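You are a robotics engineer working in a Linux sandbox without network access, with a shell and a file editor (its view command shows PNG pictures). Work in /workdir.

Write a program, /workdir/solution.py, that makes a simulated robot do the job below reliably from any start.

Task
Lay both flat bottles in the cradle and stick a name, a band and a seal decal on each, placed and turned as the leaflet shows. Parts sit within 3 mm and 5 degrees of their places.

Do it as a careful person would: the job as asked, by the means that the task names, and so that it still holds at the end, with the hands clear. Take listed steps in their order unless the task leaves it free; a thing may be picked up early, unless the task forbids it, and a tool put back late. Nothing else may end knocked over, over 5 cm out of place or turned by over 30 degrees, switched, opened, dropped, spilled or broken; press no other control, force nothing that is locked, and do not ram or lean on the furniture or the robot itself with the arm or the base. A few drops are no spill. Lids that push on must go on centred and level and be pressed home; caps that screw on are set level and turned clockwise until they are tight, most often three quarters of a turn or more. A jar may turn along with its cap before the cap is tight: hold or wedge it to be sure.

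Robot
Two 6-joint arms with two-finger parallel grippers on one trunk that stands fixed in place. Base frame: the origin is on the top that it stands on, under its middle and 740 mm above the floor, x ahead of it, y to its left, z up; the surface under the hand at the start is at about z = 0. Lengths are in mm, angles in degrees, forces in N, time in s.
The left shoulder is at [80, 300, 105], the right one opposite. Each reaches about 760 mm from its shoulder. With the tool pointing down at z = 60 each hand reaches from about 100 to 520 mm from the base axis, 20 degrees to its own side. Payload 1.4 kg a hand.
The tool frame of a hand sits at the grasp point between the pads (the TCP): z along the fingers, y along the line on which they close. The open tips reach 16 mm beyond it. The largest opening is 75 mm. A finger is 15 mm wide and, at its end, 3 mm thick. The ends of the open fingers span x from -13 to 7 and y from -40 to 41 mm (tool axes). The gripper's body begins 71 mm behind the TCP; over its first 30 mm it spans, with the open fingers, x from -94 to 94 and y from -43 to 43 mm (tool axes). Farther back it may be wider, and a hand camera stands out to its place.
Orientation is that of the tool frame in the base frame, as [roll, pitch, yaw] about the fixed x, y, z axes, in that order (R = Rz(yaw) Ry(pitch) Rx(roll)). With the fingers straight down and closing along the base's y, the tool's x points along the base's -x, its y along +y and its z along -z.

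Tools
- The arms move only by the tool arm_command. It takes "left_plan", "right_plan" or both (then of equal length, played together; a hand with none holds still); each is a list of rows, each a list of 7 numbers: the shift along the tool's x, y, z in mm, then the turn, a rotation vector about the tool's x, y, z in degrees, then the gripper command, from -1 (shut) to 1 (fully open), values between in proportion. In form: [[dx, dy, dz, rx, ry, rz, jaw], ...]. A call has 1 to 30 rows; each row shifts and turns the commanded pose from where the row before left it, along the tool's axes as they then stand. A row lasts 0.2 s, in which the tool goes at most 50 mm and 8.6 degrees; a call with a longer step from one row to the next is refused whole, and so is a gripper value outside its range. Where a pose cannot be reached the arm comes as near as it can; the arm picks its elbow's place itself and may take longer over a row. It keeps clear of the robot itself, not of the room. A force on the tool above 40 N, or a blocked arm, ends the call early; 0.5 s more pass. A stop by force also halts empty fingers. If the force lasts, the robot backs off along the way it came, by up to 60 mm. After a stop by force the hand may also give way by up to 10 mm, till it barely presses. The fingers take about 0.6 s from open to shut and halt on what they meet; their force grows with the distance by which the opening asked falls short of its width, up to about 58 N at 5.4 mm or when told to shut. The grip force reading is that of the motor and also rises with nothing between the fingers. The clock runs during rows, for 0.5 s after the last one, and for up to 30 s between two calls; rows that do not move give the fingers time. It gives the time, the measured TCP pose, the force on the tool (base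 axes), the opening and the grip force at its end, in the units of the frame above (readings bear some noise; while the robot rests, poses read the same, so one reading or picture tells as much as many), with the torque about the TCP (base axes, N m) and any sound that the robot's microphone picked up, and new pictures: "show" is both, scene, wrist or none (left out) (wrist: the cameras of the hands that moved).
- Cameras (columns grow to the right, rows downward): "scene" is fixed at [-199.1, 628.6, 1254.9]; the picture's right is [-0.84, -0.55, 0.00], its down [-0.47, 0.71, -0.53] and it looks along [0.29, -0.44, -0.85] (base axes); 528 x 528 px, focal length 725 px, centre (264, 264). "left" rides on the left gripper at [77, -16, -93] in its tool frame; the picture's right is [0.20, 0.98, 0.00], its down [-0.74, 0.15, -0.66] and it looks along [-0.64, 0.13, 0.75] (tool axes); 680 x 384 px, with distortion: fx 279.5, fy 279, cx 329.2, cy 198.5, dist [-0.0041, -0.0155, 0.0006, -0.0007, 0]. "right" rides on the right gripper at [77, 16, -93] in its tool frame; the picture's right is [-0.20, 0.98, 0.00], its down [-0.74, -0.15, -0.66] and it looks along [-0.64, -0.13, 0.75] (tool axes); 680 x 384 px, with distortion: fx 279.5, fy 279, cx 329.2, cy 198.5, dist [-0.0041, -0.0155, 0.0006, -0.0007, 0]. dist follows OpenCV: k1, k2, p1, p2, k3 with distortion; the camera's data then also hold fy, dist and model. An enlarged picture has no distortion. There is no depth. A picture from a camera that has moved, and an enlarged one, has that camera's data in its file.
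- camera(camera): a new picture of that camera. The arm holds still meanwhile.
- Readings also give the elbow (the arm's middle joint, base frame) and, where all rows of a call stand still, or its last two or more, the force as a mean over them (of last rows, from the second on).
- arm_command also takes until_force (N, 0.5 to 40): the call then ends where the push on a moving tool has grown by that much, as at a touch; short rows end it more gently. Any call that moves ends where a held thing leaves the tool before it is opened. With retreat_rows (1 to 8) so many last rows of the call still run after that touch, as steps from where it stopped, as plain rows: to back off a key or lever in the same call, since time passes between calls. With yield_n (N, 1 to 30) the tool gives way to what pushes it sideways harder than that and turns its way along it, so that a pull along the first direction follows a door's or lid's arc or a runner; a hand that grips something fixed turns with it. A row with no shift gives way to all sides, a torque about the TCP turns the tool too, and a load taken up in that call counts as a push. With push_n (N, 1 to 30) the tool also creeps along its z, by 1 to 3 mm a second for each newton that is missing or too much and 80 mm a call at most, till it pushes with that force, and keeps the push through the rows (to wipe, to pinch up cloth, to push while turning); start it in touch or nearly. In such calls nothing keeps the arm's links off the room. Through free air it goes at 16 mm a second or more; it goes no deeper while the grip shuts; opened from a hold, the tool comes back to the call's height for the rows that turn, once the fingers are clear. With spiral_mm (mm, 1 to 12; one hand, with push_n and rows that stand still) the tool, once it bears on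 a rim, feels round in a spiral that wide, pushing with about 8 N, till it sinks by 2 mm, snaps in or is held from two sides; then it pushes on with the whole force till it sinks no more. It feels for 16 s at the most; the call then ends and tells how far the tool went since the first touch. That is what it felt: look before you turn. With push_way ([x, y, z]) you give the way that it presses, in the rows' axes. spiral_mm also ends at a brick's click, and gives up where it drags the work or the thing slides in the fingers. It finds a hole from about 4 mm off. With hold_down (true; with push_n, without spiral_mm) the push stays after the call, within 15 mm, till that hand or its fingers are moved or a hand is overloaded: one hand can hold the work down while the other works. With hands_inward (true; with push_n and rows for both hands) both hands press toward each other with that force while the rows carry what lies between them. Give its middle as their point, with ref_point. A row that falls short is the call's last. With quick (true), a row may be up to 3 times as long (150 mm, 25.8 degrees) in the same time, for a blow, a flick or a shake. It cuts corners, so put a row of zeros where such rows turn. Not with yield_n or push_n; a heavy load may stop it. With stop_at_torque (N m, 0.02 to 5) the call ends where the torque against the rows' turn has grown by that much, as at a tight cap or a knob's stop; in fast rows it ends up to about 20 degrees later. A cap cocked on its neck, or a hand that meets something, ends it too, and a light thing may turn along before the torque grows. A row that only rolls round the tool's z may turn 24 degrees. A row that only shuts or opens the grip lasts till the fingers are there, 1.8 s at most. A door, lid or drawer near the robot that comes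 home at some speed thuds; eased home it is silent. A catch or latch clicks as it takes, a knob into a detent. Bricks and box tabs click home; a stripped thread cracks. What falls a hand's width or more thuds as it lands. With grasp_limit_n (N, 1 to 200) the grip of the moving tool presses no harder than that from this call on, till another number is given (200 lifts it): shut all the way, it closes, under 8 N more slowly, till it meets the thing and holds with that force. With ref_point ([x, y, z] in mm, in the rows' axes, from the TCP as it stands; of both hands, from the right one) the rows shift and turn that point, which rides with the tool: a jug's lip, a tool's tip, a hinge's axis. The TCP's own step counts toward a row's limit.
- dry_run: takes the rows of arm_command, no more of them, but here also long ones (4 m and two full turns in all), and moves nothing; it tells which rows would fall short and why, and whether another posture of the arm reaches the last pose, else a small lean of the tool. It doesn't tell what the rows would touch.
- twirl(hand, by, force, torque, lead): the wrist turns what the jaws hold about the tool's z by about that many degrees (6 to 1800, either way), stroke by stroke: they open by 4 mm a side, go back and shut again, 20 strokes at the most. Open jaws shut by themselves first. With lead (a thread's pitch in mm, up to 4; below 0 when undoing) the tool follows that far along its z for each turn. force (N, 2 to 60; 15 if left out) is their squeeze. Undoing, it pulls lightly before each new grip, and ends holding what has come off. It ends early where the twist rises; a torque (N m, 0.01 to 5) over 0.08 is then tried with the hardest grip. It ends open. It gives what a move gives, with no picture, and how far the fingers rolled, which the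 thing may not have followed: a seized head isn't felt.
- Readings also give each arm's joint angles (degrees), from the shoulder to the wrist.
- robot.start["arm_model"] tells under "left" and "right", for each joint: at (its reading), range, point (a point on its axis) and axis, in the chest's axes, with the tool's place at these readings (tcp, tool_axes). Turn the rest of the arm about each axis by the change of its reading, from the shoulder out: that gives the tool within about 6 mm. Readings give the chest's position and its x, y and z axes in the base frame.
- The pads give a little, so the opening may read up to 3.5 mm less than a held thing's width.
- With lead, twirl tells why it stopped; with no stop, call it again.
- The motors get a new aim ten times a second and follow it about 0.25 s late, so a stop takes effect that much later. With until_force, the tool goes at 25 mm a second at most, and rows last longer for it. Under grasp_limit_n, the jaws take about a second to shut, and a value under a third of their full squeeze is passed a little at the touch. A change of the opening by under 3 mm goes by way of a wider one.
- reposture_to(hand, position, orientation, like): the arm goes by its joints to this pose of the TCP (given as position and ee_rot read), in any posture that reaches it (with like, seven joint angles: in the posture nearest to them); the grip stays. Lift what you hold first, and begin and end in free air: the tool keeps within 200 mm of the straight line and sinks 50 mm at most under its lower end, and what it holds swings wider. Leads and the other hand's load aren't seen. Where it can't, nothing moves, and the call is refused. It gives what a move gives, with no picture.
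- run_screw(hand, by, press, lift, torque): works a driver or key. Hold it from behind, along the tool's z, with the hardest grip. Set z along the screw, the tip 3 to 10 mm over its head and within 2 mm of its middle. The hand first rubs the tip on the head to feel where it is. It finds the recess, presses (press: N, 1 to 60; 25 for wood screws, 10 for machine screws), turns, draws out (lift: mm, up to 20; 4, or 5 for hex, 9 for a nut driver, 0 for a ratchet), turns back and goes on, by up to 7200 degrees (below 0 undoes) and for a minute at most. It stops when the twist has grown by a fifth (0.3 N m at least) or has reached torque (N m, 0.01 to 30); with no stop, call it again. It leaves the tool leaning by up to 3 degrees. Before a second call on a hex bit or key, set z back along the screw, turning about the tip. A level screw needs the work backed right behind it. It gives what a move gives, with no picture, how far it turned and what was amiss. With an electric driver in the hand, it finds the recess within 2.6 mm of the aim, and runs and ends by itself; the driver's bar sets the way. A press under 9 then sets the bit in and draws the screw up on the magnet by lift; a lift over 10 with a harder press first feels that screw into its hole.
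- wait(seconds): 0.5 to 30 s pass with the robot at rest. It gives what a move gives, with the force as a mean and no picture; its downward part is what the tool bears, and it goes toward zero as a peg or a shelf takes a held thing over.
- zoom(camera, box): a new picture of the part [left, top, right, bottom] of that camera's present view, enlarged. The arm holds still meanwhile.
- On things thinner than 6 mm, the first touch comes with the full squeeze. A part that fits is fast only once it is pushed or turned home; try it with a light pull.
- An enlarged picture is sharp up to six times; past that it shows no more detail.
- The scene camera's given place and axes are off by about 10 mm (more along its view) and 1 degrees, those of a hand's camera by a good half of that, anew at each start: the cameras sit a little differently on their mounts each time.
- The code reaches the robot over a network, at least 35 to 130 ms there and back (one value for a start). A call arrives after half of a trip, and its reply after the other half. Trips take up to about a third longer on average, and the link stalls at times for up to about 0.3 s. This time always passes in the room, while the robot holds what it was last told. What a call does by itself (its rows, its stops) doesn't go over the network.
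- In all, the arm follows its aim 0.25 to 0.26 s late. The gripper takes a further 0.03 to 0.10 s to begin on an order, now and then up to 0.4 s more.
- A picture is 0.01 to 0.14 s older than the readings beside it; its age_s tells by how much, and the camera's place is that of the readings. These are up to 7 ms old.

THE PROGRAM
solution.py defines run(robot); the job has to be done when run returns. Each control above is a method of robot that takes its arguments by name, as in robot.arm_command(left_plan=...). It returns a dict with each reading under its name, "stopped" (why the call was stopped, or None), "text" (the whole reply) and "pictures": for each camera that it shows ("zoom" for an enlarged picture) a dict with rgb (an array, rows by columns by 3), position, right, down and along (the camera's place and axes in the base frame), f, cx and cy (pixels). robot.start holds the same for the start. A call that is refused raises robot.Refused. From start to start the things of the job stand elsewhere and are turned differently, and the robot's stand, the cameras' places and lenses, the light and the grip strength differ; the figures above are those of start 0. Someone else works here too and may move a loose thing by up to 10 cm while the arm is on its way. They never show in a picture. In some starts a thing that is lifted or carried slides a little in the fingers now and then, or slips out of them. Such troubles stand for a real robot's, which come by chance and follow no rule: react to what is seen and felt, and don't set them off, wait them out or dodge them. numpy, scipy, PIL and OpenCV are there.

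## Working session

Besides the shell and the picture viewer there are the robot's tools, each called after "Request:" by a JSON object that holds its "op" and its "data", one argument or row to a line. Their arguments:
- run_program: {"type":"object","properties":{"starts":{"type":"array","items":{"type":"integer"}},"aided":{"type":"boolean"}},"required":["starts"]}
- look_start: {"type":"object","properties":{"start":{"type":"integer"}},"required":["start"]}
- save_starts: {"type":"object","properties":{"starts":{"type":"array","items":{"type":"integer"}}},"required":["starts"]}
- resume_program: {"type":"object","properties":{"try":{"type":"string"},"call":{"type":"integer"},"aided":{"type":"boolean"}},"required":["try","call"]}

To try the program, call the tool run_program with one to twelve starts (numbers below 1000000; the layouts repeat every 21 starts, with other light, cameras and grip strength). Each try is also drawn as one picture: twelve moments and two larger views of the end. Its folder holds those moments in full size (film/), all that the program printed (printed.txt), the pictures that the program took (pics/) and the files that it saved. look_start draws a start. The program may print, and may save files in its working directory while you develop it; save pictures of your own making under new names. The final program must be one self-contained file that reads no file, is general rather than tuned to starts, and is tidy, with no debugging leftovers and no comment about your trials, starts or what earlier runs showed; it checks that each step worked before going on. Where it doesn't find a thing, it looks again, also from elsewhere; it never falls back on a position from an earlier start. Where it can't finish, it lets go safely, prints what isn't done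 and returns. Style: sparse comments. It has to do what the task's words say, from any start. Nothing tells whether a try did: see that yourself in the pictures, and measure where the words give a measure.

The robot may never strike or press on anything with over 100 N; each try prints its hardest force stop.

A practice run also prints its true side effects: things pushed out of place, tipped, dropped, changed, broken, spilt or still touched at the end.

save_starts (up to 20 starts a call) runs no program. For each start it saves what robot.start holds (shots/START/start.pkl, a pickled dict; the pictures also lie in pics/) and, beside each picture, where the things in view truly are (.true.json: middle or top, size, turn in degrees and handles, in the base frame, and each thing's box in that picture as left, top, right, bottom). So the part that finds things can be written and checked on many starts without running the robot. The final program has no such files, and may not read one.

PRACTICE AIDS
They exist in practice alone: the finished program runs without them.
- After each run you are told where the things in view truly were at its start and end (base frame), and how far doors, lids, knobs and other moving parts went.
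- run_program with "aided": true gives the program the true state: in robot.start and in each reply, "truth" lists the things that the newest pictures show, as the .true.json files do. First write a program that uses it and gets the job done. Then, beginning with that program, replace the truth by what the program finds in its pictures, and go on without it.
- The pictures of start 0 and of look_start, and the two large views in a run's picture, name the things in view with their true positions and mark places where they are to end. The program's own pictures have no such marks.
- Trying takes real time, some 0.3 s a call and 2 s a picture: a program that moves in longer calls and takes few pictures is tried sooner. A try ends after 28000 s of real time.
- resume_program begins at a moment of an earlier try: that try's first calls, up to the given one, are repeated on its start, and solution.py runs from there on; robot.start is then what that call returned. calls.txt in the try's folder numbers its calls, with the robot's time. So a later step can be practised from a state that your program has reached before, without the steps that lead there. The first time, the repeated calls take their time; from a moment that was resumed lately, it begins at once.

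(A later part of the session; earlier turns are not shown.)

```bash
cd /workdir && cat dev/decals.py
```

```text
# ---------------------------------------------------------------- the decals

DABS = {"name": [(0, 0), (14, 0), (26, 0), (-14, 0), (-26, 0)],
        "band": [(0, 0), (10, 0), (18, 0), (-10, 0), (-18, 0)],
        "seal": [(0, 0), (10, 0), (-10, 0), (0, 8), (0, -8)]}


class Labeller(Loader):
    """Peels the decals off their feeders and sticks them on."""

    def __init__(self, robot):
        super().__init__(robot)
        self.prints = {}

    def close_up(self, h, T, kind, margin=12):
        return self.shoot(h, patch(T, DECALS[kind].length / 2 + margin, DECALS[kind].width / 2 + margin, 0))

    def learn(self, side):
        """Takes the look of a feeder's decals while they are still untouched."""
        key, places, decals = ("feeder", side), [], [(kind, side) for kind in DECALS]
        for _ in range(3):
            h = self.locate(key, away=places).stance.hand
            view = self.shoot(h, patch(self.on_feeder(decals[0]), 40, 68, 0))
            self.update(view, [key])
            for decal in decals:
                look = Print(decal[0], view, inv(self.belief.camera(view)) @ self.on_feeder(decal))
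                note("print", decal, round(look.quality, 1))
                if decal not in self.prints or look.quality > self.prints[decal].quality:
                    self.prints[decal] = look
            if min(self.prints[decal].quality for decal in decals) > 6:
                return
            places.append(view.told[:3, 3])

    def measure(self, h, decal, place, **options):
        view = self.close_up(h, place, decal[0])
        found = self.prints[decal].find(view, inv(self.belief.camera(view)) @ place, **options)
        note("measure", decal, round(found[0], 2), found[1], round(found[2], 1), truth(self, decal[0]))
        return found

    def find_on_feeder(self, decal):
        side, places = self.slots[decal][0], []
        for reach in (9, 20, 30):
            view = self.locate(("feeder", side), away=places)
            score, offset, _ = self.measure(view.stance.hand, decal, self.on_feeder(decal), reach=reach)
            if score > 0.55:
                if np.abs(offset).max() > 1.2:
                    self.slots[decal] = side, self.slots[decal][1] @ flat_pose(*offset)
                return
            places.append(view.told[:3, 3])
        del self.slots[decal]
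        raise Trouble("the decal is no longer on its feeder")

    def peel(self, decal, pinch):
        """Scoops up the overhanging flap and pulls the decal off. Gives the fingertips' distance from the fold."""
        h, kind, key, pitch = pinch.hand, decal[0], ("feeder", self.slots[decal][0]), pinch.pick
        gap, way = scoop_path(kind, pitch, pinch.skew)

        def at(tip, opening=gap):
            return pinch_pose(fold_frame(self.on_feeder(decal), kind), pinch, pitch, *tip, opening)

        self.park(OTHER[h])
        self.grip(h, gap)
        self.travel_to(h, at(way[0] + 22 * ray(pitch) + (0, 10)))
        for tip in (way[0] + 22 * ray(pitch), way[0]):
            if not self.confirm(self.shoot(h), key):
                raise Trouble("the feeder isn't where it was")
            self.reach(h, at(tip), 4, 1.2, 4)
        self.update(self.shoot(h))
        self.reach(h, at(way[1] - (0.5, 0)), 2, 1.0)
        self.glide(h, [at(tip) for tip in way[2:]], 2)
        self.settle(h, at(way[-1]), 1.0, 4)
        self.spy("ready", decal, h)
        self.grip(h, 0, grasp_limit_n=6)
        self.grip(h, 0, grasp_limit_n=200)
        self.spy("shut", decal, h)
        tip = apply(inv(fold_frame(self.on_feeder(decal), kind)) @ self.tool(h), TIP)[[0, 2]]
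        stand, rest = float(tip @ ray(pitch)), DECALS[kind].length - DECALS[kind].flap
        note("stand", tip, stand)
        arc = [tip + ((1, 0) + ray(pitch * t)) * (0.4 * rest, rest) for t in (0.25, 0.5, 0.75, 1)]
        self.glide(h, [at(tip, 0) for tip in arc + [arc[-1] + (0, 15)]], 3)
        self.spy("peeled", decal, h)
        if np.linalg.norm(tip_error(self.tool(h), at(arc[-1] + (0, 15), 0))[:3]) > 9:
            self.glide(h, [at(arc[1], 0)], 3)
            self.grip(h, gap)
            raise Trouble("the decal doesn't come off")
        if self.measure(h, decal, self.on_feeder(decal), reach=14)[0] > 0.5:
            raise Trouble("the decal stayed on the feeder")
        out = inv(at((0, 0), 0))[:3, :3] @ self.on_feeder(decal)[:3, :3] @ rot("y", pitch)[:, 0]
        self.holding[h] = decal, np.array([(*(TIP + out * s), 13) for s in np.arange(8, DECALS[kind].length - 12, 12)])
        return stand

    def lay(self, decal, pinch, stand):
        """Draws the decal down from its far end, lifting it again until it lies right. Gives where it lies."""
        h, kind, pitch, aim, sink = pinch.hand, decal[0], pinch.lay, np.eye(4), 0.7
        arc = fold_path(kind, pitch, stand)

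        def at(tip):
            return pinch_pose(fold_frame(self.on_bottle(decal) @ aim, kind), pinch, pitch, *tip, 0)

        self.travel_to(h, at(arc[-1] + (0, 22)))
        for z in (10, 3):
            self.update(self.shoot(h))
            self.reach(h, at(arc[-1] + (0, z)), 4, 1.5, 3)
        self.glide(h, [at(tip) for tip in arc[:1:-1]], 2.5)
        for attempt in range(8):
            self.update(self.shoot(h))
            self.settle(h, at(arc[2]), 0.7, 6)
            self.glide(h, [at(arc[1])], 2)
            for _ in range(3):
                self.glide(h, [at(arc[0] - (0, sink))], 2)
                self.update(self.shoot(h))
                score, offset, height = self.measure(h, decal, self.on_bottle(decal), held=True)
                if score < 0.35 or height < 0.8:
                    break
                sink = min(sink + height, 6)
            if score < 0.35:
                note("TROUBLE not seen")
                return self.on_bottle(decal)
            if math.hypot(*offset[:2]) < 1.2 + 0.12 * attempt and abs(offset[2]) < 2 + 0.2 * attempt or attempt == 7:
                return self.on_bottle(decal) @ flat_pose(*offset)
            now = inv(self.on_bottle(decal)) @ self.tool(h) @ inv(at(arc[0])) @ self.on_bottle(decal) @ aim
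            lift = [shifted(self.tool(h), *(at(tip) - at(arc[0]))[:3, 3]) for tip in arc[1:4]]
            aim = inv(flat_pose(*offset)) @ flat_pose(*now[:2, 3], yaw_of(now))
            self.glide(h, lift + [at(arc[3]), at(arc[2])], 2.5)

    def let_go(self, decal, pinch, place):
        """Lowers the flap on the finger that its glue clings to, and draws that finger off level with the bottle."""
        h, flap, frame, along = pinch.hand, DECALS[decal[0]].flap, fold_frame(place, decal[0]), ray(pinch.lay)
        tip = apply(inv(frame) @ self.tool(h), TIP)
        depth, low = np.clip(flap - tip[[0, 2]] @ along, 3, flap - 2), skim_height(pinch.lay, pinch.skew)
        flattest = math.degrees(math.asin(min((low + depth * along[1]) / flap, 1)))
        wide = max(depth * math.tan(math.radians(min(pinch.lay - flattest, 65))) + 4, 9)
        note("let go", tip, round(depth, 1), round(flattest), round(wide))
        T = self.tool(h)

        def at(lower, gap):
            x, z = lower + along[::-1] * (gap / 2, -gap / 2)
            return shifted(T, *frame[:3, :3] @ (x - tip[0], 0, z - tip[2]))

        def lowered(angle):
            return (flap - 1) * ray(max(angle, flattest + 1)) - depth * along

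        self.spy("down", decal, h)
        self.grip(h, 5)
        self.holding.pop(h, None)
        self.glide(h, [at(lowered(pinch.lay - 20), 5)], 1)
        self.grip(h, wide)
        self.spy("open", decal, h)
        for _ in range(2):
            if self.glide(h, [at(lowered(0), wide)], 1) and self.glide(h, [at((-flap - 4, low), wide)], 1):
                break
        self.spy("off", decal, h)
        self.glide(h, [at((-flap - 6, low + 4), wide), at((-flap - 6, 25), wide)], 3)
        self.spy("end", decal, h)

    def dab_pose(self, decal, R, spot, z):
        """The shut fingertips' lowest part stands over a spot of the decal."""
        tips = np.r_[FINGER[:4], FINGER[:4] * (1, -1, 1)] @ R.T
        lowest = tips[tips[:, 2] < tips[:, 2].min() + 1].mean(0)
        return pose(R, apply(self.on_bottle(decal), (*spot, z)) - lowest)

    def choose_dab(self, decal):
        options = []
        for h, yaw, lean, tip in itertools.product(SIDE, range(0, 360, 90), (0, -12, 12, -24, 24, -36, 36), (0, -15, 15)):
            R = rot("z", yaw_of(self.on_bottle(decal)) + yaw) @ rot("x", lean) @ rot("y", 180 + tip)
            cost = 0.6 * abs(lean) + abs(tip) + 15 * (yaw % 180 == 0) + 10 * (np.abs(self.q(h) - PARK).max() < 5)
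            if not options or cost < min(options)[0]:
                spots = DABS[decal[0]]
                steps = [(self.dab_pose(decal, R, spot, z), 0) for spot in spots[2::2] for z in (2, 25)]
                strain = self.strain(h, steps)
                if strain is not None:
                    options.append((cost + strain, len(options), h, R))
        if not options:
            raise Trouble("no hand can press the decal on")
        return min(options)[2:]

    def press(self, decal):
        h, R = self.choose_dab(decal)
        note("dab", h, R[:, 2], R[:, 1])
        self.park(OTHER[h])
        self.grip(h, 0)
        self.travel_to(h, self.dab_pose(decal, R, (0, 0), 25))
        self.update(self.shoot(h))
        self.measure(h, decal, self.on_bottle(decal))
        for spot in DABS[decal[0]]:
            for depth in (0, 2, 4):
                over = self.dab_pose(decal, R, spot, 7)
                self.glide(h, [shifted(self.tool(h), z=max(0, over[2, 3] - self.tool(h)[2, 3])), over,
                               shifted(over, z=-7.5 - depth)], 3)
                force = self.bear(h, 12)
                self.ease(h)
                if force > 7:
                    break
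            else:
                raise Trouble("the decal couldn't be pressed on")
        self.glide(h, [shifted(self.tool(h), z=30)], 5)

    def inspect(self, decal):
        """The decal's distance from its place and its turn, or None if it isn't seen there."""
        places = []
        for _ in range(3):
            view = self.locate(("bottle", decal[1]), away=places)
            score, (x, y, turn), _ = self.measure(view.stance.hand, decal, self.on_bottle(decal))
            if score > 0.6:
                return math.hypot(x, y), abs(turn)
            places.append(view.told[:3, 3])
        return None

    def stick(self, decal):
        for attempt in range(4):
            try:
                if decal in self.slots:
                    self.find_on_feeder(decal)
                    options = self.choose_pinch(decal, self.on_feeder(decal), self.on_bottle(decal))
                    if not options:
                        raise Trouble("no hand can carry it there")
                    pinch = options[0][1]
                    note(decal, options[0])
                    stand = self.peel(decal, pinch)
                    del self.slots[decal]
                    self.let_go(decal, pinch, self.lay(decal, pinch, stand))
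                self.press(decal)
                return
            except Trouble as trouble:
                note("TROUBLE", decal, trouble)
                self.free_hands()
                if "no hand" in str(trouble) or "no longer" in str(trouble):
                    return

    def spy(self, *a):
        pass
```

```bash
cd /workdir && cat dev/belief.py dev/eyes.py
```

```text
# ---------------------------------------------------------------- where things and hands truly are

Fit = namedtuple("Fit", "x P hits surprise")
MASSES = [(1, (0, 0, 130), 1.3), (2, (-50, 0, 125), 1.0), (3, (-40, 0, 60), 0.45), (4, (0, 0, 0), 0.4),
          (5, (5, 0, 85), 0.7)]


def gravity_torque(hand, q):
    F, s = link_frames(hand, q), SIDE[hand]
    axes = [-s * F[0][:3, 2], F[1][:3, 1], F[2][:3, 1], F[3][:3, 1], -s * F[4][:3, 0], -s * F[5][:3, 2]]
    torque = np.zeros(6)
    for k, centre, mass in MASSES:
        p = apply(F[k], centre)
        for j in range(k + 1):
            d = p - F[j][:3, 3]
            torque[j] += 0.00981 * mass * (d[0] * axes[j][1] - d[1] * axes[j][0])
    return torque


class Stance:
    """An arm as its motors read it; `lag` is command less reading."""

    def __init__(self, hand, q, lag=np.zeros(6), gap=75.0):
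        self.hand, self.q, self.gap = hand, q, gap
        self.load, self.push = gravity_torque(hand, q), np.tanh(lag / 0.2)


class Belief:
    """Kalman filter over the arms' errors, the cameras' mounts and the places of things."""

    def __init__(self, mounts):
        self.mounts, self.at, self.rest, self.known = mounts, {}, {}, set()
        self.x, self.P, self.prior = np.zeros(0), np.zeros((0, 0)), np.zeros(0)
        for h in SIDE:
            self.set((h, "base"), (4, 4, 4, 0.9, 0.9, 0.9))
            self.set((h, "joint"), (1.2, 0.8, 1.0, 1.3, 1.3, 1.3))
            self.set((h, "sag"), (0.01, 0.06, 0.08, 0.3, 0.4, 0.4), (0, 0.06, 0.05, 0.4, 0.4, 0.4))
            self.set((h, "play"), (0.06,) * 6, (-0.14, -0.05, -0.04, -0.06, -0.05, -0.07))
            self.set((h, "mount"), (4, 4, 11, 0.6, 0.6, 0.6))
            self.set((h, "now"), (0.1,) * 6)

    def set(self, key, sigma, value=0.0):
        if key not in self.at:
            n = len(self.x)
            self.at[key] = np.arange(n, n + len(sigma))
            self.x, self.P, self.prior = (np.pad(a, (0, len(sigma))) for a in (self.x, self.P, self.prior))
        i = self.at[key]
        self.x[i], self.P[i], self.P[:, i] = value, 0, 0
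        self.P[i, i], self.prior[i] = np.square(sigma), sigma if key[0] in SIDE else 30
        self.known.add(key)

    def doubt(self, keep):
        """Keeps only this share of what the pictures have told, before they are gone through again."""
        P = np.linalg.inv(keep * np.linalg.inv(self.P) + (1 - keep) * np.diag(self.prior ** -2))
        self.P = (P + P.T) / 2

    def forget(self, key):
        """The states stay in place, unused until the thing is set anew."""
        self.known.discard(key)

    def loosen(self, key, sigma):
        i = self.at[key]
        self.P[i, i] += np.square(sigma)

    def moved(self, hand, degrees):
        """The part of an arm's error that no model covers fades as the arm moves."""
        i, keep = self.at[hand, "now"], math.exp(-degrees / 25) * 0.9
        self.x[i] *= keep
        self.P[i] *= keep
        self.P[:, i] *= keep
        self.P[i, i] += 0.1 ** 2 * (1 - keep ** 2)

    def base(self, hand, x):
        foot = pose(None, (60, 300 * SIDE[hand], 0))
        return foot @ twist(x[self.at[hand, "base"]]) @ inv(foot)

    def bias(self, st, x):
        part = {k: x[self.at[st.hand, k]] for k in ("joint", "sag", "play", "now")}
        return part["joint"] + part["now"] + part["sag"] * st.load + part["play"] * st.push

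    def tool(self, st, x=None):
        x = self.x if x is None else x
        return self.base(st.hand, x) @ forward(st.hand, st.q + self.bias(st, x))

    def joints(self, hand, T, lag=np.zeros(6)):
        """Readings at which the tool is truly at T."""
        q = inverse(hand, inv(self.base(hand, self.x)) @ T)
        return None if q is None else q - self.bias(Stance(hand, q, lag), self.x)

    def mount(self, hand, x=None):
        return self.mounts[hand] @ twist((self.x if x is None else x)[self.at[hand, "mount"]])

    def camera(self, view, x=None):
        return self.tool(view.stance, x) @ self.mount(view.stance.hand, x)

    def thing(self, key, x=None):
        """A lying thing's pose in the room; a held one's pose in the tool's frame."""
        v = (self.x if x is None else x)[self.at[key]]
        return self.rest[key] @ twist(v) if key[0] == "held" else flat_pose(*v, self.rest.get(key, 0.0))

    def seen_from(self, view, key, x=None):
        x = self.x if x is None else x
        if key[0] in ("fingers", "held"):
            T = inv(self.mount(key[1], x))
            return T @ self.thing(key, x) if key[0] == "held" else T
        return inv(self.camera(view, x)) @ self.thing(key, x)

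    def slope(self, view, key):
        """How a thing's pose in the camera's frame changes with the state."""
        parts = [key] if key in self.at else []
        parts += [(view.stance.hand, k) for k in ("mount", "base", "joint", "sag", "play", "now")]
        J, back = np.zeros((6, len(self.x))), inv(self.seen_from(view, key))
        for i in np.concatenate([self.at[k] for k in parts]):
            x = self.x.copy()
            x[i] += 0.01
            D = self.seen_from(view, key, x) @ back
            J[:, i] = np.r_[D[:3, 3], D[2, 1], D[0, 2], D[1, 0]] / 0.01
        return J

    def attach(self, view, key):
        """A thing that was just placed by a picture shares the error of that picture's camera."""
        J, i = self.slope(view, key), self.at[key]
        weight = np.c_[np.eye(3), np.cross(np.eye(3), self.seen_from(view, key)[:3, 3]).T]
        weight = np.r_[weight, np.c_[np.zeros((3, 3)), 60 * np.eye(3)]]
        own, F = weight @ J[:, i], np.eye(len(self.x))
        J[:, i] = 0
        F[i] -= np.linalg.lstsq(own, weight @ J, rcond=None)[0]
        self.P = F @ self.P @ F.T

    def covered(self, view, Q, x=None):
        """Which points, given in the camera's frame, are hidden by fingers, arms or things."""
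        boxes = [(self.seen_from(view, key, x) @ T, half) for key, (T, half) in view.screens]
        balls = np.c_[apply(inv(self.camera(view, x)), view.balls[:, :3]), view.balls[:, 3]]
        return (sample(view.mask, view.pixel(Q)) > 0.5) | behind_boxes(Q, boxes) | behind_balls(Q, balls)

    def contours(self, view, solids, x):
        """For each solid, the points of its outline that should be in sight."""
        out = []
        for solid in solids:
            T = self.seen_from(view, solid.key, x)
            p, normal = outline(view, T, solid.corners)
            ok = p[:, 2] > solid.cut
            if solid.key[0] != "fingers" and len(p):
                ok &= ~self.covered(view, apply(T, p), x)
            if ok.any():
                out.append((solid, p[ok], normal[ok], view.pixel(apply(T, p[ok]))))
        return out

    def gradient(self, view, key, p, normal, x, slopes):
        Q = apply(self.seen_from(view, key, x), p)
        g = np.c_[normal, -(normal * Q[:, :2]).sum(1) / Q[:, 2]] * view.f[0] / Q[:, 2:]
        return view.pixel(Q), np.c_[g, np.cross(Q, g)] @ slopes[key]

    def search(self, view, solids, slopes):
        """Tries out the few ways in which the picture is most uncertain; gives the best state and its roughness."""
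        parts = self.contours(view, solids, self.x)
        if sum(len(p) for _, p, _, _ in parts) < 12:
            return self.x, 0.0
        J = np.concatenate([np.stack([self.gradient(view, s.key, p, n * 0 + e, self.x, slopes)[1] for e in np.eye(2)], 1)
                            for s, p, n, _ in parts])
        root = np.linalg.cholesky(self.P)
        U, S, Vt = np.linalg.svd(J.reshape(-1, len(self.x)) @ root, full_matrices=False)
        spread = S / math.sqrt(len(J))
        n = min(int((spread > 2).sum()), 4)
        if not n:
            return self.x, 3 * spread[0]
        step = max(2.5, (np.prod(6.6 * spread[:n]) / 30000) ** (1 / n))
        z = np.stack(np.meshgrid(*[np.arange(-int(3.3 * s / step), int(3.3 * s / step) + 1) * step / s
                                   for s in spread[:n]]), -1).reshape(-1, n)
        z = z[(z ** 2).sum(1) < 11].astype(np.float32)
        modes, score, k = (U[:, :n] * S[:n]).reshape(-1, 2, n).astype(np.float32), -0.4 * (z ** 2).sum(1), 0
        every = len(J) // 160 + 1
        for solid, p, normal, uv in parts:
            at = uv[::every].astype(np.float32) + np.einsum("nij,hj->hni", modes[k:k + len(p):every], z)
            fall = -(sample(colour_slope(view, solid.colour, 0.6 * step), at) * normal[::every]).sum(2)
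            score += np.clip(fall / (2 * solid.least), -0.3, 1).sum(1)
            k += len(p)
        return self.x + root @ Vt[:n].T @ z[np.argmax(score)], 1.5 * step + 3 * spread[n]

    def fit(self, view, solids):
        """State and covariance that agree with the picture, and for each thing how many of its edge points did."""
        slopes = {k: self.slope(view, k) for k in {s.key for s in solids}}
        x, reach = self.search(view, solids, slopes)
        x, reach, info = x.copy(), min(max(reach, 4.0), 14.0), np.linalg.inv(self.P)
        while True:
            found, hits = [], {}
            for solid, p, normal, uv in self.contours(view, solids, x):
                offset, steep = find_edges(colour_map(view, solid.colour), uv, normal, reach, solid.least)
                good = steep > 0
                found.append((solid.key, p[good], normal[good], (uv + normal * offset[:, None])[good], len(p)))
            for scale in (reach / 2.5, reach / 4, reach / 5):
                H, pull, hits = info.copy(), info @ (x - self.x), {}
                for key, p, normal, edge, tried in found:
                    uv, J = self.gradient(view, key, p, normal, x, slopes)
                    r = ((uv - edge) * normal).sum(1)
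                    w = 1 / (1 + (r / scale) ** 2) ** 1.5 / (2.5 * scale) ** 2
                    H += J.T @ (J * w[:, None])
                    pull += J.T @ (w * r)
                    hits[key] = hits.get(key, 0) + np.array([(np.abs(r) < 1.1).sum(), tried])
                x -= np.linalg.solve(H, pull)
            if reach <= 2.5:
                P = np.linalg.inv(H)
                return Fit(x, (P + P.T) / 2, hits, float((x - self.x) @ info @ (x - self.x)))
            reach = max(2.5, reach * 0.6)


# ---------------------------------------------------------------- looking

class Eyes(Arms):
    """Finds the things and keeps the belief up to date."""

    def __init__(self, robot):
        super().__init__(robot)
        self.slots = {(kind, side): (side, flat_pose(*d.on_feeder, 0, LINER_Z + 0.3))
                      for kind, d in DECALS.items() for side in SIDE}
        self.holding, self.leaflet, self.rng = {}, None, np.random.default_rng(0)

    def things(self, h=None):
        return [k for k in THINGS + [("held", h)] if k in self.belief.known]

    def solids(self, key):
        if key == CRADLE:
            return cradle_solids([side for side in SIDE if not self.belief.rest.get(("bottle", side))])
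        if key[0] == "feeder":
            return feeder_solids(key, self.stock(key[1]))
        return [Solid(key, BOTTLE, "red", 18, 16 if key[0] == "bottle" and self.belief.rest[key] else -1)]

    def stock(self, side):
        return [(kind, T) for (kind, _), (feeder, T) in self.slots.items() if feeder == side]

    def body(self, h):
        return arm_balls(h, self.q(h), hand_balls(h, self.opening(h)))

    def shoot(self, h, points=None):
        """A picture from a hand's camera; an enlarged one of the points, if there are any."""
        if points is None:
            picture = self.robot.camera(camera=h)["pictures"][h]
        else:
            lens = self.lens[h]
            uv = lens.pixel(apply(inv(self.tool(h) @ self.belief.mount(h)), points))
            size = lens.size * np.clip((np.ptp(uv, axis=0) / lens.size).max(), 0.25, 0.9)
            corner = np.clip((uv.min(0) + uv.max(0) - size) / 2, 0, lens.size - size)
            picture = self.robot.zoom(camera=h, box=[int(v) for v in (*corner, *(corner + size))])["pictures"]["zoom"]
        view = View(picture, self.stance(h))
        view.balls = np.r_[MAST, self.body(OTHER[h]), self.body(h)[:12]]
        return self.prepare(view)

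    def prepare(self, view):
        h = view.stance.hand
        view.mask = finger_mask(view, self.belief.mount(h), view.stance.gap)
        view.screens = [(key, b) for key in self.things(h) for b in screens_of(key)]
        return view

    def accept(self, fit):
        self.belief.x, self.belief.P = fit.x, fit.P

    def find_fingers(self, views):
        """The camera's place on the hand, from the fingers' outline against the brighter backgrounds."""
        h, view = views[0].stance.hand, copy.copy(views[0])
        grey = np.sort([v.rgb.mean(2) for v in views], 0)[-2].astype(np.float32)
        view.maps = {"dark": -cv2.GaussianBlur(np.minimum(grey, np.median(grey[:190])), (0, 0), 0.6)}
        fit = self.belief.fit(view, finger_solids(h, view.stance.gap))
        good, tried = fit.hits.get(("fingers", h), (0, 1))
        note("fingers", h, good, tried, fit.x[self.belief.at[h, "mount"]])
        if good > 0.7 * tried:
            self.accept(fit)
        return good > 0.7 * tried

    def update(self, view, keys=None):
        """Fits the known things to a picture. Gives those that were confirmed and those that were missed."""
        keys, missed = self.things(view.stance.hand) if keys is None else keys, set()
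        for key in keys:
            self.belief.loosen(key, 0.04)
        while keys:
            fit = self.belief.fit(view, [s for key in keys for s in self.solids(key)])
            share = {key: good / tried for key, (good, tried) in fit.hits.items() if tried >= 12}
            note("  fit", {k: v.tolist() for k, v in fit.hits.items()}, round(fit.surprise, 1))
            if not share:
                break
            worst = min(share, key=share.get)
            if share[worst] > 0.3 and fit.surprise < 45:
                if sum(good for good, _ in fit.hits.values()) < 25:
                    break
                self.accept(fit)
                return {key for key, (good, _) in fit.hits.items() if good >= 25}, missed
            keys = [key for key in share if key != worst]
            missed.add(worst)
        return set(), missed

    def region(self, key):
        x, y = PLAN[..., 0], PLAN[..., 1]
        region = (x > 40) & (x < 460)
        if key != CRADLE:
            middle = self.belief.thing(CRADLE)[1, 3] if CRADLE in self.belief.known else 0.0
            region &= SIDE[key[1]] * (y - middle) > 20
        for other in self.things():
            if other != key and other[0] == key[0]:
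                region &= np.linalg.norm(PLAN - self.belief.thing(other)[:2, 3], axis=2) > 70
        return region

    def detect(self, view, key):
        """Looks for a thing anywhere in the picture, and takes it into the belief if its edges bear that out."""
        z, parts = pattern(key[0], self.stock(key[-1]))
        plan = plan_view(view, self.belief.camera(view), z)
        yaws = range(-180, 180, 5) if key[0] == "feeder" and len(parts) > 2 else range(-90, 90, 5)
        score, place = best_match([plan], parts, yaws, self.region(key))
        if score < 0.55:
            return False
        before, fits = copy.deepcopy(self.belief), []
        view.screens = [s for s in view.screens if s[0] != key]
        for turned in ((0, 1) if key[0] == "bottle" else (0,)):
            x, y, yaw = place
            shift = -26 * turned * rot("z", yaw)[:2, 0]
            self.belief.set(key, (3.5, 3.5, 2.5), (x + shift[0], y + shift[1], wrap(yaw + 180 * turned)))
            self.belief.rest[key] = 0.0
            self.belief.attach(view, key)
            fit = self.belief.fit(view, self.solids(key))
            good, tried = fit.hits.get(key, (0, 1))
            fits.append((good / tried - 0.06 * turned, good, fit))
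        share, good, fit = max(fits, key=lambda f: f[0])
        note("  detect", key, round(score, 2), place, [(round(f[0], 2), int(f[1])) for f in fits], fit.x[self.belief.at[key]])
        if share < 0.55 or good < 40:
            self.belief = before
            return False
        self.accept(fit)
        self.prepare(view)
        return True

    def find_leaflet(self, views):
        z, parts = pattern("leaflet")
        plans = [plan_view(v, self.belief.camera(v), z) for v in views]
        score, place = best_match(plans, parts, range(-30, 31, 3), PLAN[..., 0] > 300)
        note("leaflet", round(score, 2), place)
        self.leaflet = flat_pose(*place) if score > 0.4 else None
```

```bash
cd /workdir && cat dev/scout.py dev/bottles.py dev/devtools.py
```

```text
# ---------------------------------------------------------------- going about and looking round

def patch(T, a, b, z=30.0):
    return apply(T, [(i * a, j * b, z) for i in np.linspace(-1, 1, 5) for j in np.linspace(-1, 1, 5)])


def area(x, y, a=130, b=130):
    return patch(flat_pose(x, y, 0), a, b)


class Scout(Planner):
    """Moves the arms through the room, one at a time, and finds the things."""

    def travel(self, h, goal):
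        if goal is not PARK:
            self.park(OTHER[h])
        if h in self.adrift:
            self.cmd[h] = self.q(h)
        for margin in (22.0, 12.0):
            way = self.space(h).path(self.cmd[h], goal, margin)
            if way is not None:
                if not self.follow(h, way):
                    raise Trouble("the %s arm was stopped on its way" % h)
                return
        raise Trouble("there is no free way for the %s arm" % h)

    def travel_to(self, h, T):
        q = self.belief.joints(h, T)
        if joint_room(q) < 0.5:
            raise Trouble("a pose is out of reach")
        self.travel(h, q)

    def park(self, h):
        if np.abs(self.q(h) - PARK).max() > 5:
            self.travel(h, PARK)

    def look_at(self, points, dist, hands=SIDE, steep=50, away=()):
        options = [self.viewpoint(h, points, dist, steep, away) for h in hands]
        _, h, q = min(options, key=lambda o: o[0] + 15 * (np.abs(self.q(o[1]) - PARK).max() < 5))
        if q is None:
            raise Trouble("there is no place to look from")
        self.travel(h, q)
        return self.shoot(h)

    def scan(self, view, keys=THINGS):
        self.update(self.prepare(view))
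        for key in keys:
            if key not in self.belief.known:
                self.detect(view, key)

    def replay(self, views):
        for view in views:
            self.belief.moved(view.stance.hand, 90)
            self.scan(view)

    def survey(self):
        for h in SIDE:
            self.follow(h, [self.cmd[h], np.array([self.cmd[h][0], -12, 93, 83, 90, 0])])
            self.park(h)
        views = {}
        for h, s in SIDE.items():
            areas = [area(160, 470 * s, 110, 70), area(280, 380 * s), area(250, 200 * s), area(230, 30 * s, 150)]
            views[h] = [self.look_at(points, 330, [h]) for points in areas]
            while not self.find_fingers(views[h]):
                if len(views[h]) > 7:
                    raise Trouble("the %s fingers can't be made out" % h)
                views[h].append(self.look_at(area(280, self.rng.uniform(100, 450) * s, 60, 60), 260, [h]))
            self.replay(views[h][::-1])
        self.find_leaflet(views["left"] + views["right"])
        for key in THINGS:
            if key not in self.belief.known:
                self.search(key)
        for h in ("right", "left"):
            places = []
            for _ in range(2):
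                views[h].append(self.look_at(self.extent(CRADLE), 230, [h], away=places))
                self.update(views[h][-1])
                places.append(views[h][-1].told[:3, 3])
        self.belief.doubt(0.08)
        for h in ("right", "left"):
            self.find_fingers(views[h])
            self.replay(views[h])

    def extent(self, key):
        size = {"cradle": (85, 100, BED_Z), "feeder": (55, 66, LINER_Z), "bottle": (92, 34, BOTTLE_TOP)}[key[0]]
        return patch(self.belief.thing(key), *size)

    def search(self, key, near=None):
        self.belief.forget(key)
        s = SIDE.get(key[-1], 0)
        areas = [area(270, 350 * s), area(160, 470 * s, 110, 90), area(240, 180 * s), area(340, 480 * s), area(200, 40 * s)]
        places = []
        for points in ([] if near is None else [area(*near)]) + areas * 2:
            view = self.look_at(points, 330, away=places)
            self.scan(view, [key])
            if key in self.belief.known:
                return view
            places.append(view.told[:3, 3])
        raise Trouble("the %s can't be found" % " ".join(key[::-1]))

    def locate(self, key, hands=SIDE, away=()):
        """Takes a close look at a thing, and looks for it anew if it isn't where it was."""
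        for _ in range(3):
            if key not in self.belief.known:
                self.search(key)
            view = self.look_at(self.extent(key), 200, hands, 40, away)
            if self.confirm(view, key):
                return view
            away = [*away, view.told[:3, 3]]
            if key not in self.belief.known:
                self.search(key, self.belief.thing(key)[:2, 3])
        raise Trouble("the %s can't be made out" % " ".join(key[::-1]))

    def confirm(self, view, key):
        found, missed = self.update(view)
        if key in missed and key != CRADLE:
            self.belief.forget(key)
            self.detect(view, key)
        return key in found


# ---------------------------------------------------------------- the bottles

BOTTLE_BALLS = np.array([(x, y, 17, 19) for x in range(-72, 60, 22) for y in (-13, 13)] + [(75, 0, 17, 16)], float)


class Loader(Scout):
    """Lays the bottles in the cradle."""

    def seat_error(self, side):
        D = inv(self.seat(side)) @ self.belief.thing(("bottle", side))
        return np.r_[D[:3, 3], yaw_of(D)]

    def load(self, side):
        key = ("bottle", side)
        for attempt in range(7):
            try:
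                self.locate(key)
                note("seat error", side, self.seat_error(side))
                if (np.abs(self.seat_error(side)) < (1.6 if attempt < 4 else 2.5, 2, 1, 2)).all():
                    return
                options = self.choose_grasp(key, self.seat(side))
                if not options:
                    raise Trouble("no grasp fits")
                grasp = options[0][1]
                note("grasp", options[0])
                self.take_bottle(key, grasp)
                self.put_bottle(key, grasp.hand, lambda: self.seat(side))
            except Trouble as trouble:
                note("TROUBLE", trouble)
                self.free_hands()
        raise Trouble("the %s bottle doesn't lie in the cradle" % side)

    def take_bottle(self, key, grasp):
        h, held = grasp.hand, ("held", grasp.hand)

        def goal(z=0.0):
            return shifted(self.grasp_pose(self.belief.thing(key), grasp), z=z)

        self.park(OTHER[h])
        self.grip(h, 75)
        self.travel_to(h, goal(HOVER))
        for height in (HOVER, HOVER, 0):
            self.reach(h, goal(height), 6, 1.5, 3)
            if not self.confirm(self.shoot(h), key):
                raise Trouble("the bottle isn't where it was")
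        if self.reach(h, goal(), 4, 1.5, 4) > 4:
            raise Trouble("the hand doesn't get down to the bottle")
        self.grip(h, 0, grasp_limit_n=200)
        if not 52 < self.opening(h) < 61:
            raise Trouble("the bottle wasn't grasped")
        seen, aimed = inv(self.tool(h)) @ self.belief.thing(key), inv(self.grasp_pose(np.eye(4), grasp))
        x, _, z = (inv(aimed) @ seen)[:3, 3]
        self.belief.rest[held] = aimed @ pose(None, (x, 0, z))
        self.belief.set(held, (1.5, 0.4, 1.5, 0.6, 1.5, 0.6))
        self.belief.rest[key] = 0.0
        self.belief.forget(key)
        self.holding[h] = key, np.c_[apply(self.belief.thing(held), BOTTLE_BALLS[:, :3]), BOTTLE_BALLS[:, 3]]
        if not self.glide(h, [shifted(self.tool(h), z=HOVER)], 8):
            raise Trouble("the bottle couldn't be lifted")
        self.check_hold(h)

    def check_hold(self, h):
        """Looks where the bottle sits in the fingers, and where the hand is."""
        view, held = self.shoot(h), ("held", h)
        for slide in (0.5, 4, 10):
            if self.opening(h) < 50:
                break
            self.belief.loosen(held, (slide, 0.05, slide, 0.05, slide, 0.05))
            if held in self.update(view)[0]:
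                note("held", self.belief.x[self.belief.at[held]])
                self.holding[h][1][:, :3] = apply(self.belief.thing(held), BOTTLE_BALLS[:, :3])
                return
        raise Trouble("the bottle isn't held as it should be")

    def put_bottle(self, key, h, place):
        held = ("held", h)

        def goal(x, z):
            return place() @ pose(None, (x, 0, z)) @ inv(self.belief.thing(held))

        self.travel_to(h, goal(3, HOVER))
        for x, z, tol in ((3, HOVER - 10, 2), (3, 22, 0.9), (1, 3, 0.9)):
            self.check_hold(h)
            self.reach(h, goal(x, z), 4, tol, 5)
        self.check_hold(h)
        self.reach(h, goal(0, 0), 2, 0.8, 5)
        B, T = self.belief, self.tool(h) @ self.belief.thing(held)
        self.grip(h, 75)
        del self.holding[h]
        B.forget(held)
        B.set(key, (1.5, 1.5, 1), (T[0, 3], T[1, 3], yaw_of(T)))
        B.rest[key] = float(place()[2, 3])
        self.glide(h, [shifted(self.tool(h), z=HOVER)], 8)

    def free_hands(self):
        """Lets go and rises from wherever a step has failed."""
        for h in SIDE:
            if h in self.holding:
                self.grip(h, 75)
                del self.holding[h]
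                self.belief.forget(("held", h))
            for _ in range(6):
                if self.space(h).clearance(self.q(h)) > 15:
                    break
                try:
                    self.glide(h, [shifted(self.tool(h), z=12)], 6)
                except Trouble:
                    break


_log = []
_ctr = [None]


def note(*a):
    if __name__ == "builtins" or globals().get("OFFLINE"):
        return print(*a)
    with open("log.txt", "a") as f:
        print(_ctr[0].n if _ctr[0] else "", *a, file=f)
    if str(a[0]).startswith("TROUBLE"):
        print(_ctr[0].n if _ctr[0] else "", *a)


def overlay(E, v, reach=3):
    B = E.belief
    im = v.rgb[..., ::-1].copy()
    for s, p, n, uv in B.contours(v, [s for k in E.things(v.stance.hand) for s in E.solids(k)], B.x):
        off, st = find_edges(colour_map(v, s.colour), uv, n, reach, s.least)
        for u, o, t in zip(uv, off, st):
            cv2.circle(im, tuple((u * 16).round().astype(int)), 14, (0, 255, 0) if t > 0 and abs(o) < 1.1 else (0, 255, 255) if t > 0 else (255, 0, 255), -1, cv2.LINE_AA, 4)
    return im


def keep(name, rgb):
    import os
    os.makedirs("ov", exist_ok=True)
    cv2.imwrite("ov/%03d%s.jpg" % (_ctr[0].n if _ctr[0] else 0, name), np.clip(rgb, 0, 255).astype(np.uint8)[..., ::-1] if rgb.ndim == 3 else np.clip(rgb, 0, 255).astype(np.uint8))


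def _update(self, view, keys=None, _f=Eyes.update):
    out = _f(self, view, keys)
    if _ctr[0]:
        keep("", overlay(self, view)[..., ::-1])
    return out


Eyes.update = _update


def dump(name, obj):
    import pickle

    class P(pickle.Pickler):
        def persistent_id(self, o):
            return o.__name__ if isinstance(o, type) and o in (Belief, View, Stance, globals().get("Pinch"), globals().get("Grasp"), globals().get("Print")) else None
    with open(name + ".pkl", "wb") as f:
        P(f).dump(obj)


def undump(path):
    import pickle

    class U(pickle.Unpickler):
        def persistent_load(self, n):
            return globals()[n]
    return U(open(path, "rb")).load()


class Counter:
    def __init__(self, robot, n=0):
        self._r, self.n, self.truth = robot, n, {}
        _ctr[0] = self

    def __getattr__(self, k):
        a = getattr(self._r, k)
        if k in ("start", "Refused"):
            return a

        def f(**kw):
            self.n += 1
            r = a(**kw)
            self.truth = r.get("truth") or self.truth
            return r
        return f


def checkpoint(job, name):
    job.reply = job.robot.wait(seconds=0.5)
    d = {k: v for k, v in job.__dict__.items() if k not in ("robot", "reply")}
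    dump(name, (job.robot.n, d))
    note("CHECKPOINT", name, job.robot.n, "t", job.reply["t"])


def restore(cls, robot, path):
    n, d = undump(path)
    job = cls.__new__(cls)
    job.__dict__.update(d)
    job.robot, job.reply = Counter(robot, n), robot.start
    return job


def truth(job, word):
    return [(t["name"][:10], t["centre"], t["yaw"], t["tilt"]) for t in job.robot.truth if word in t["name"] and "carton" not in t["name"]]


np.set_printoptions(precision=2, suppress=True, linewidth=170)
```

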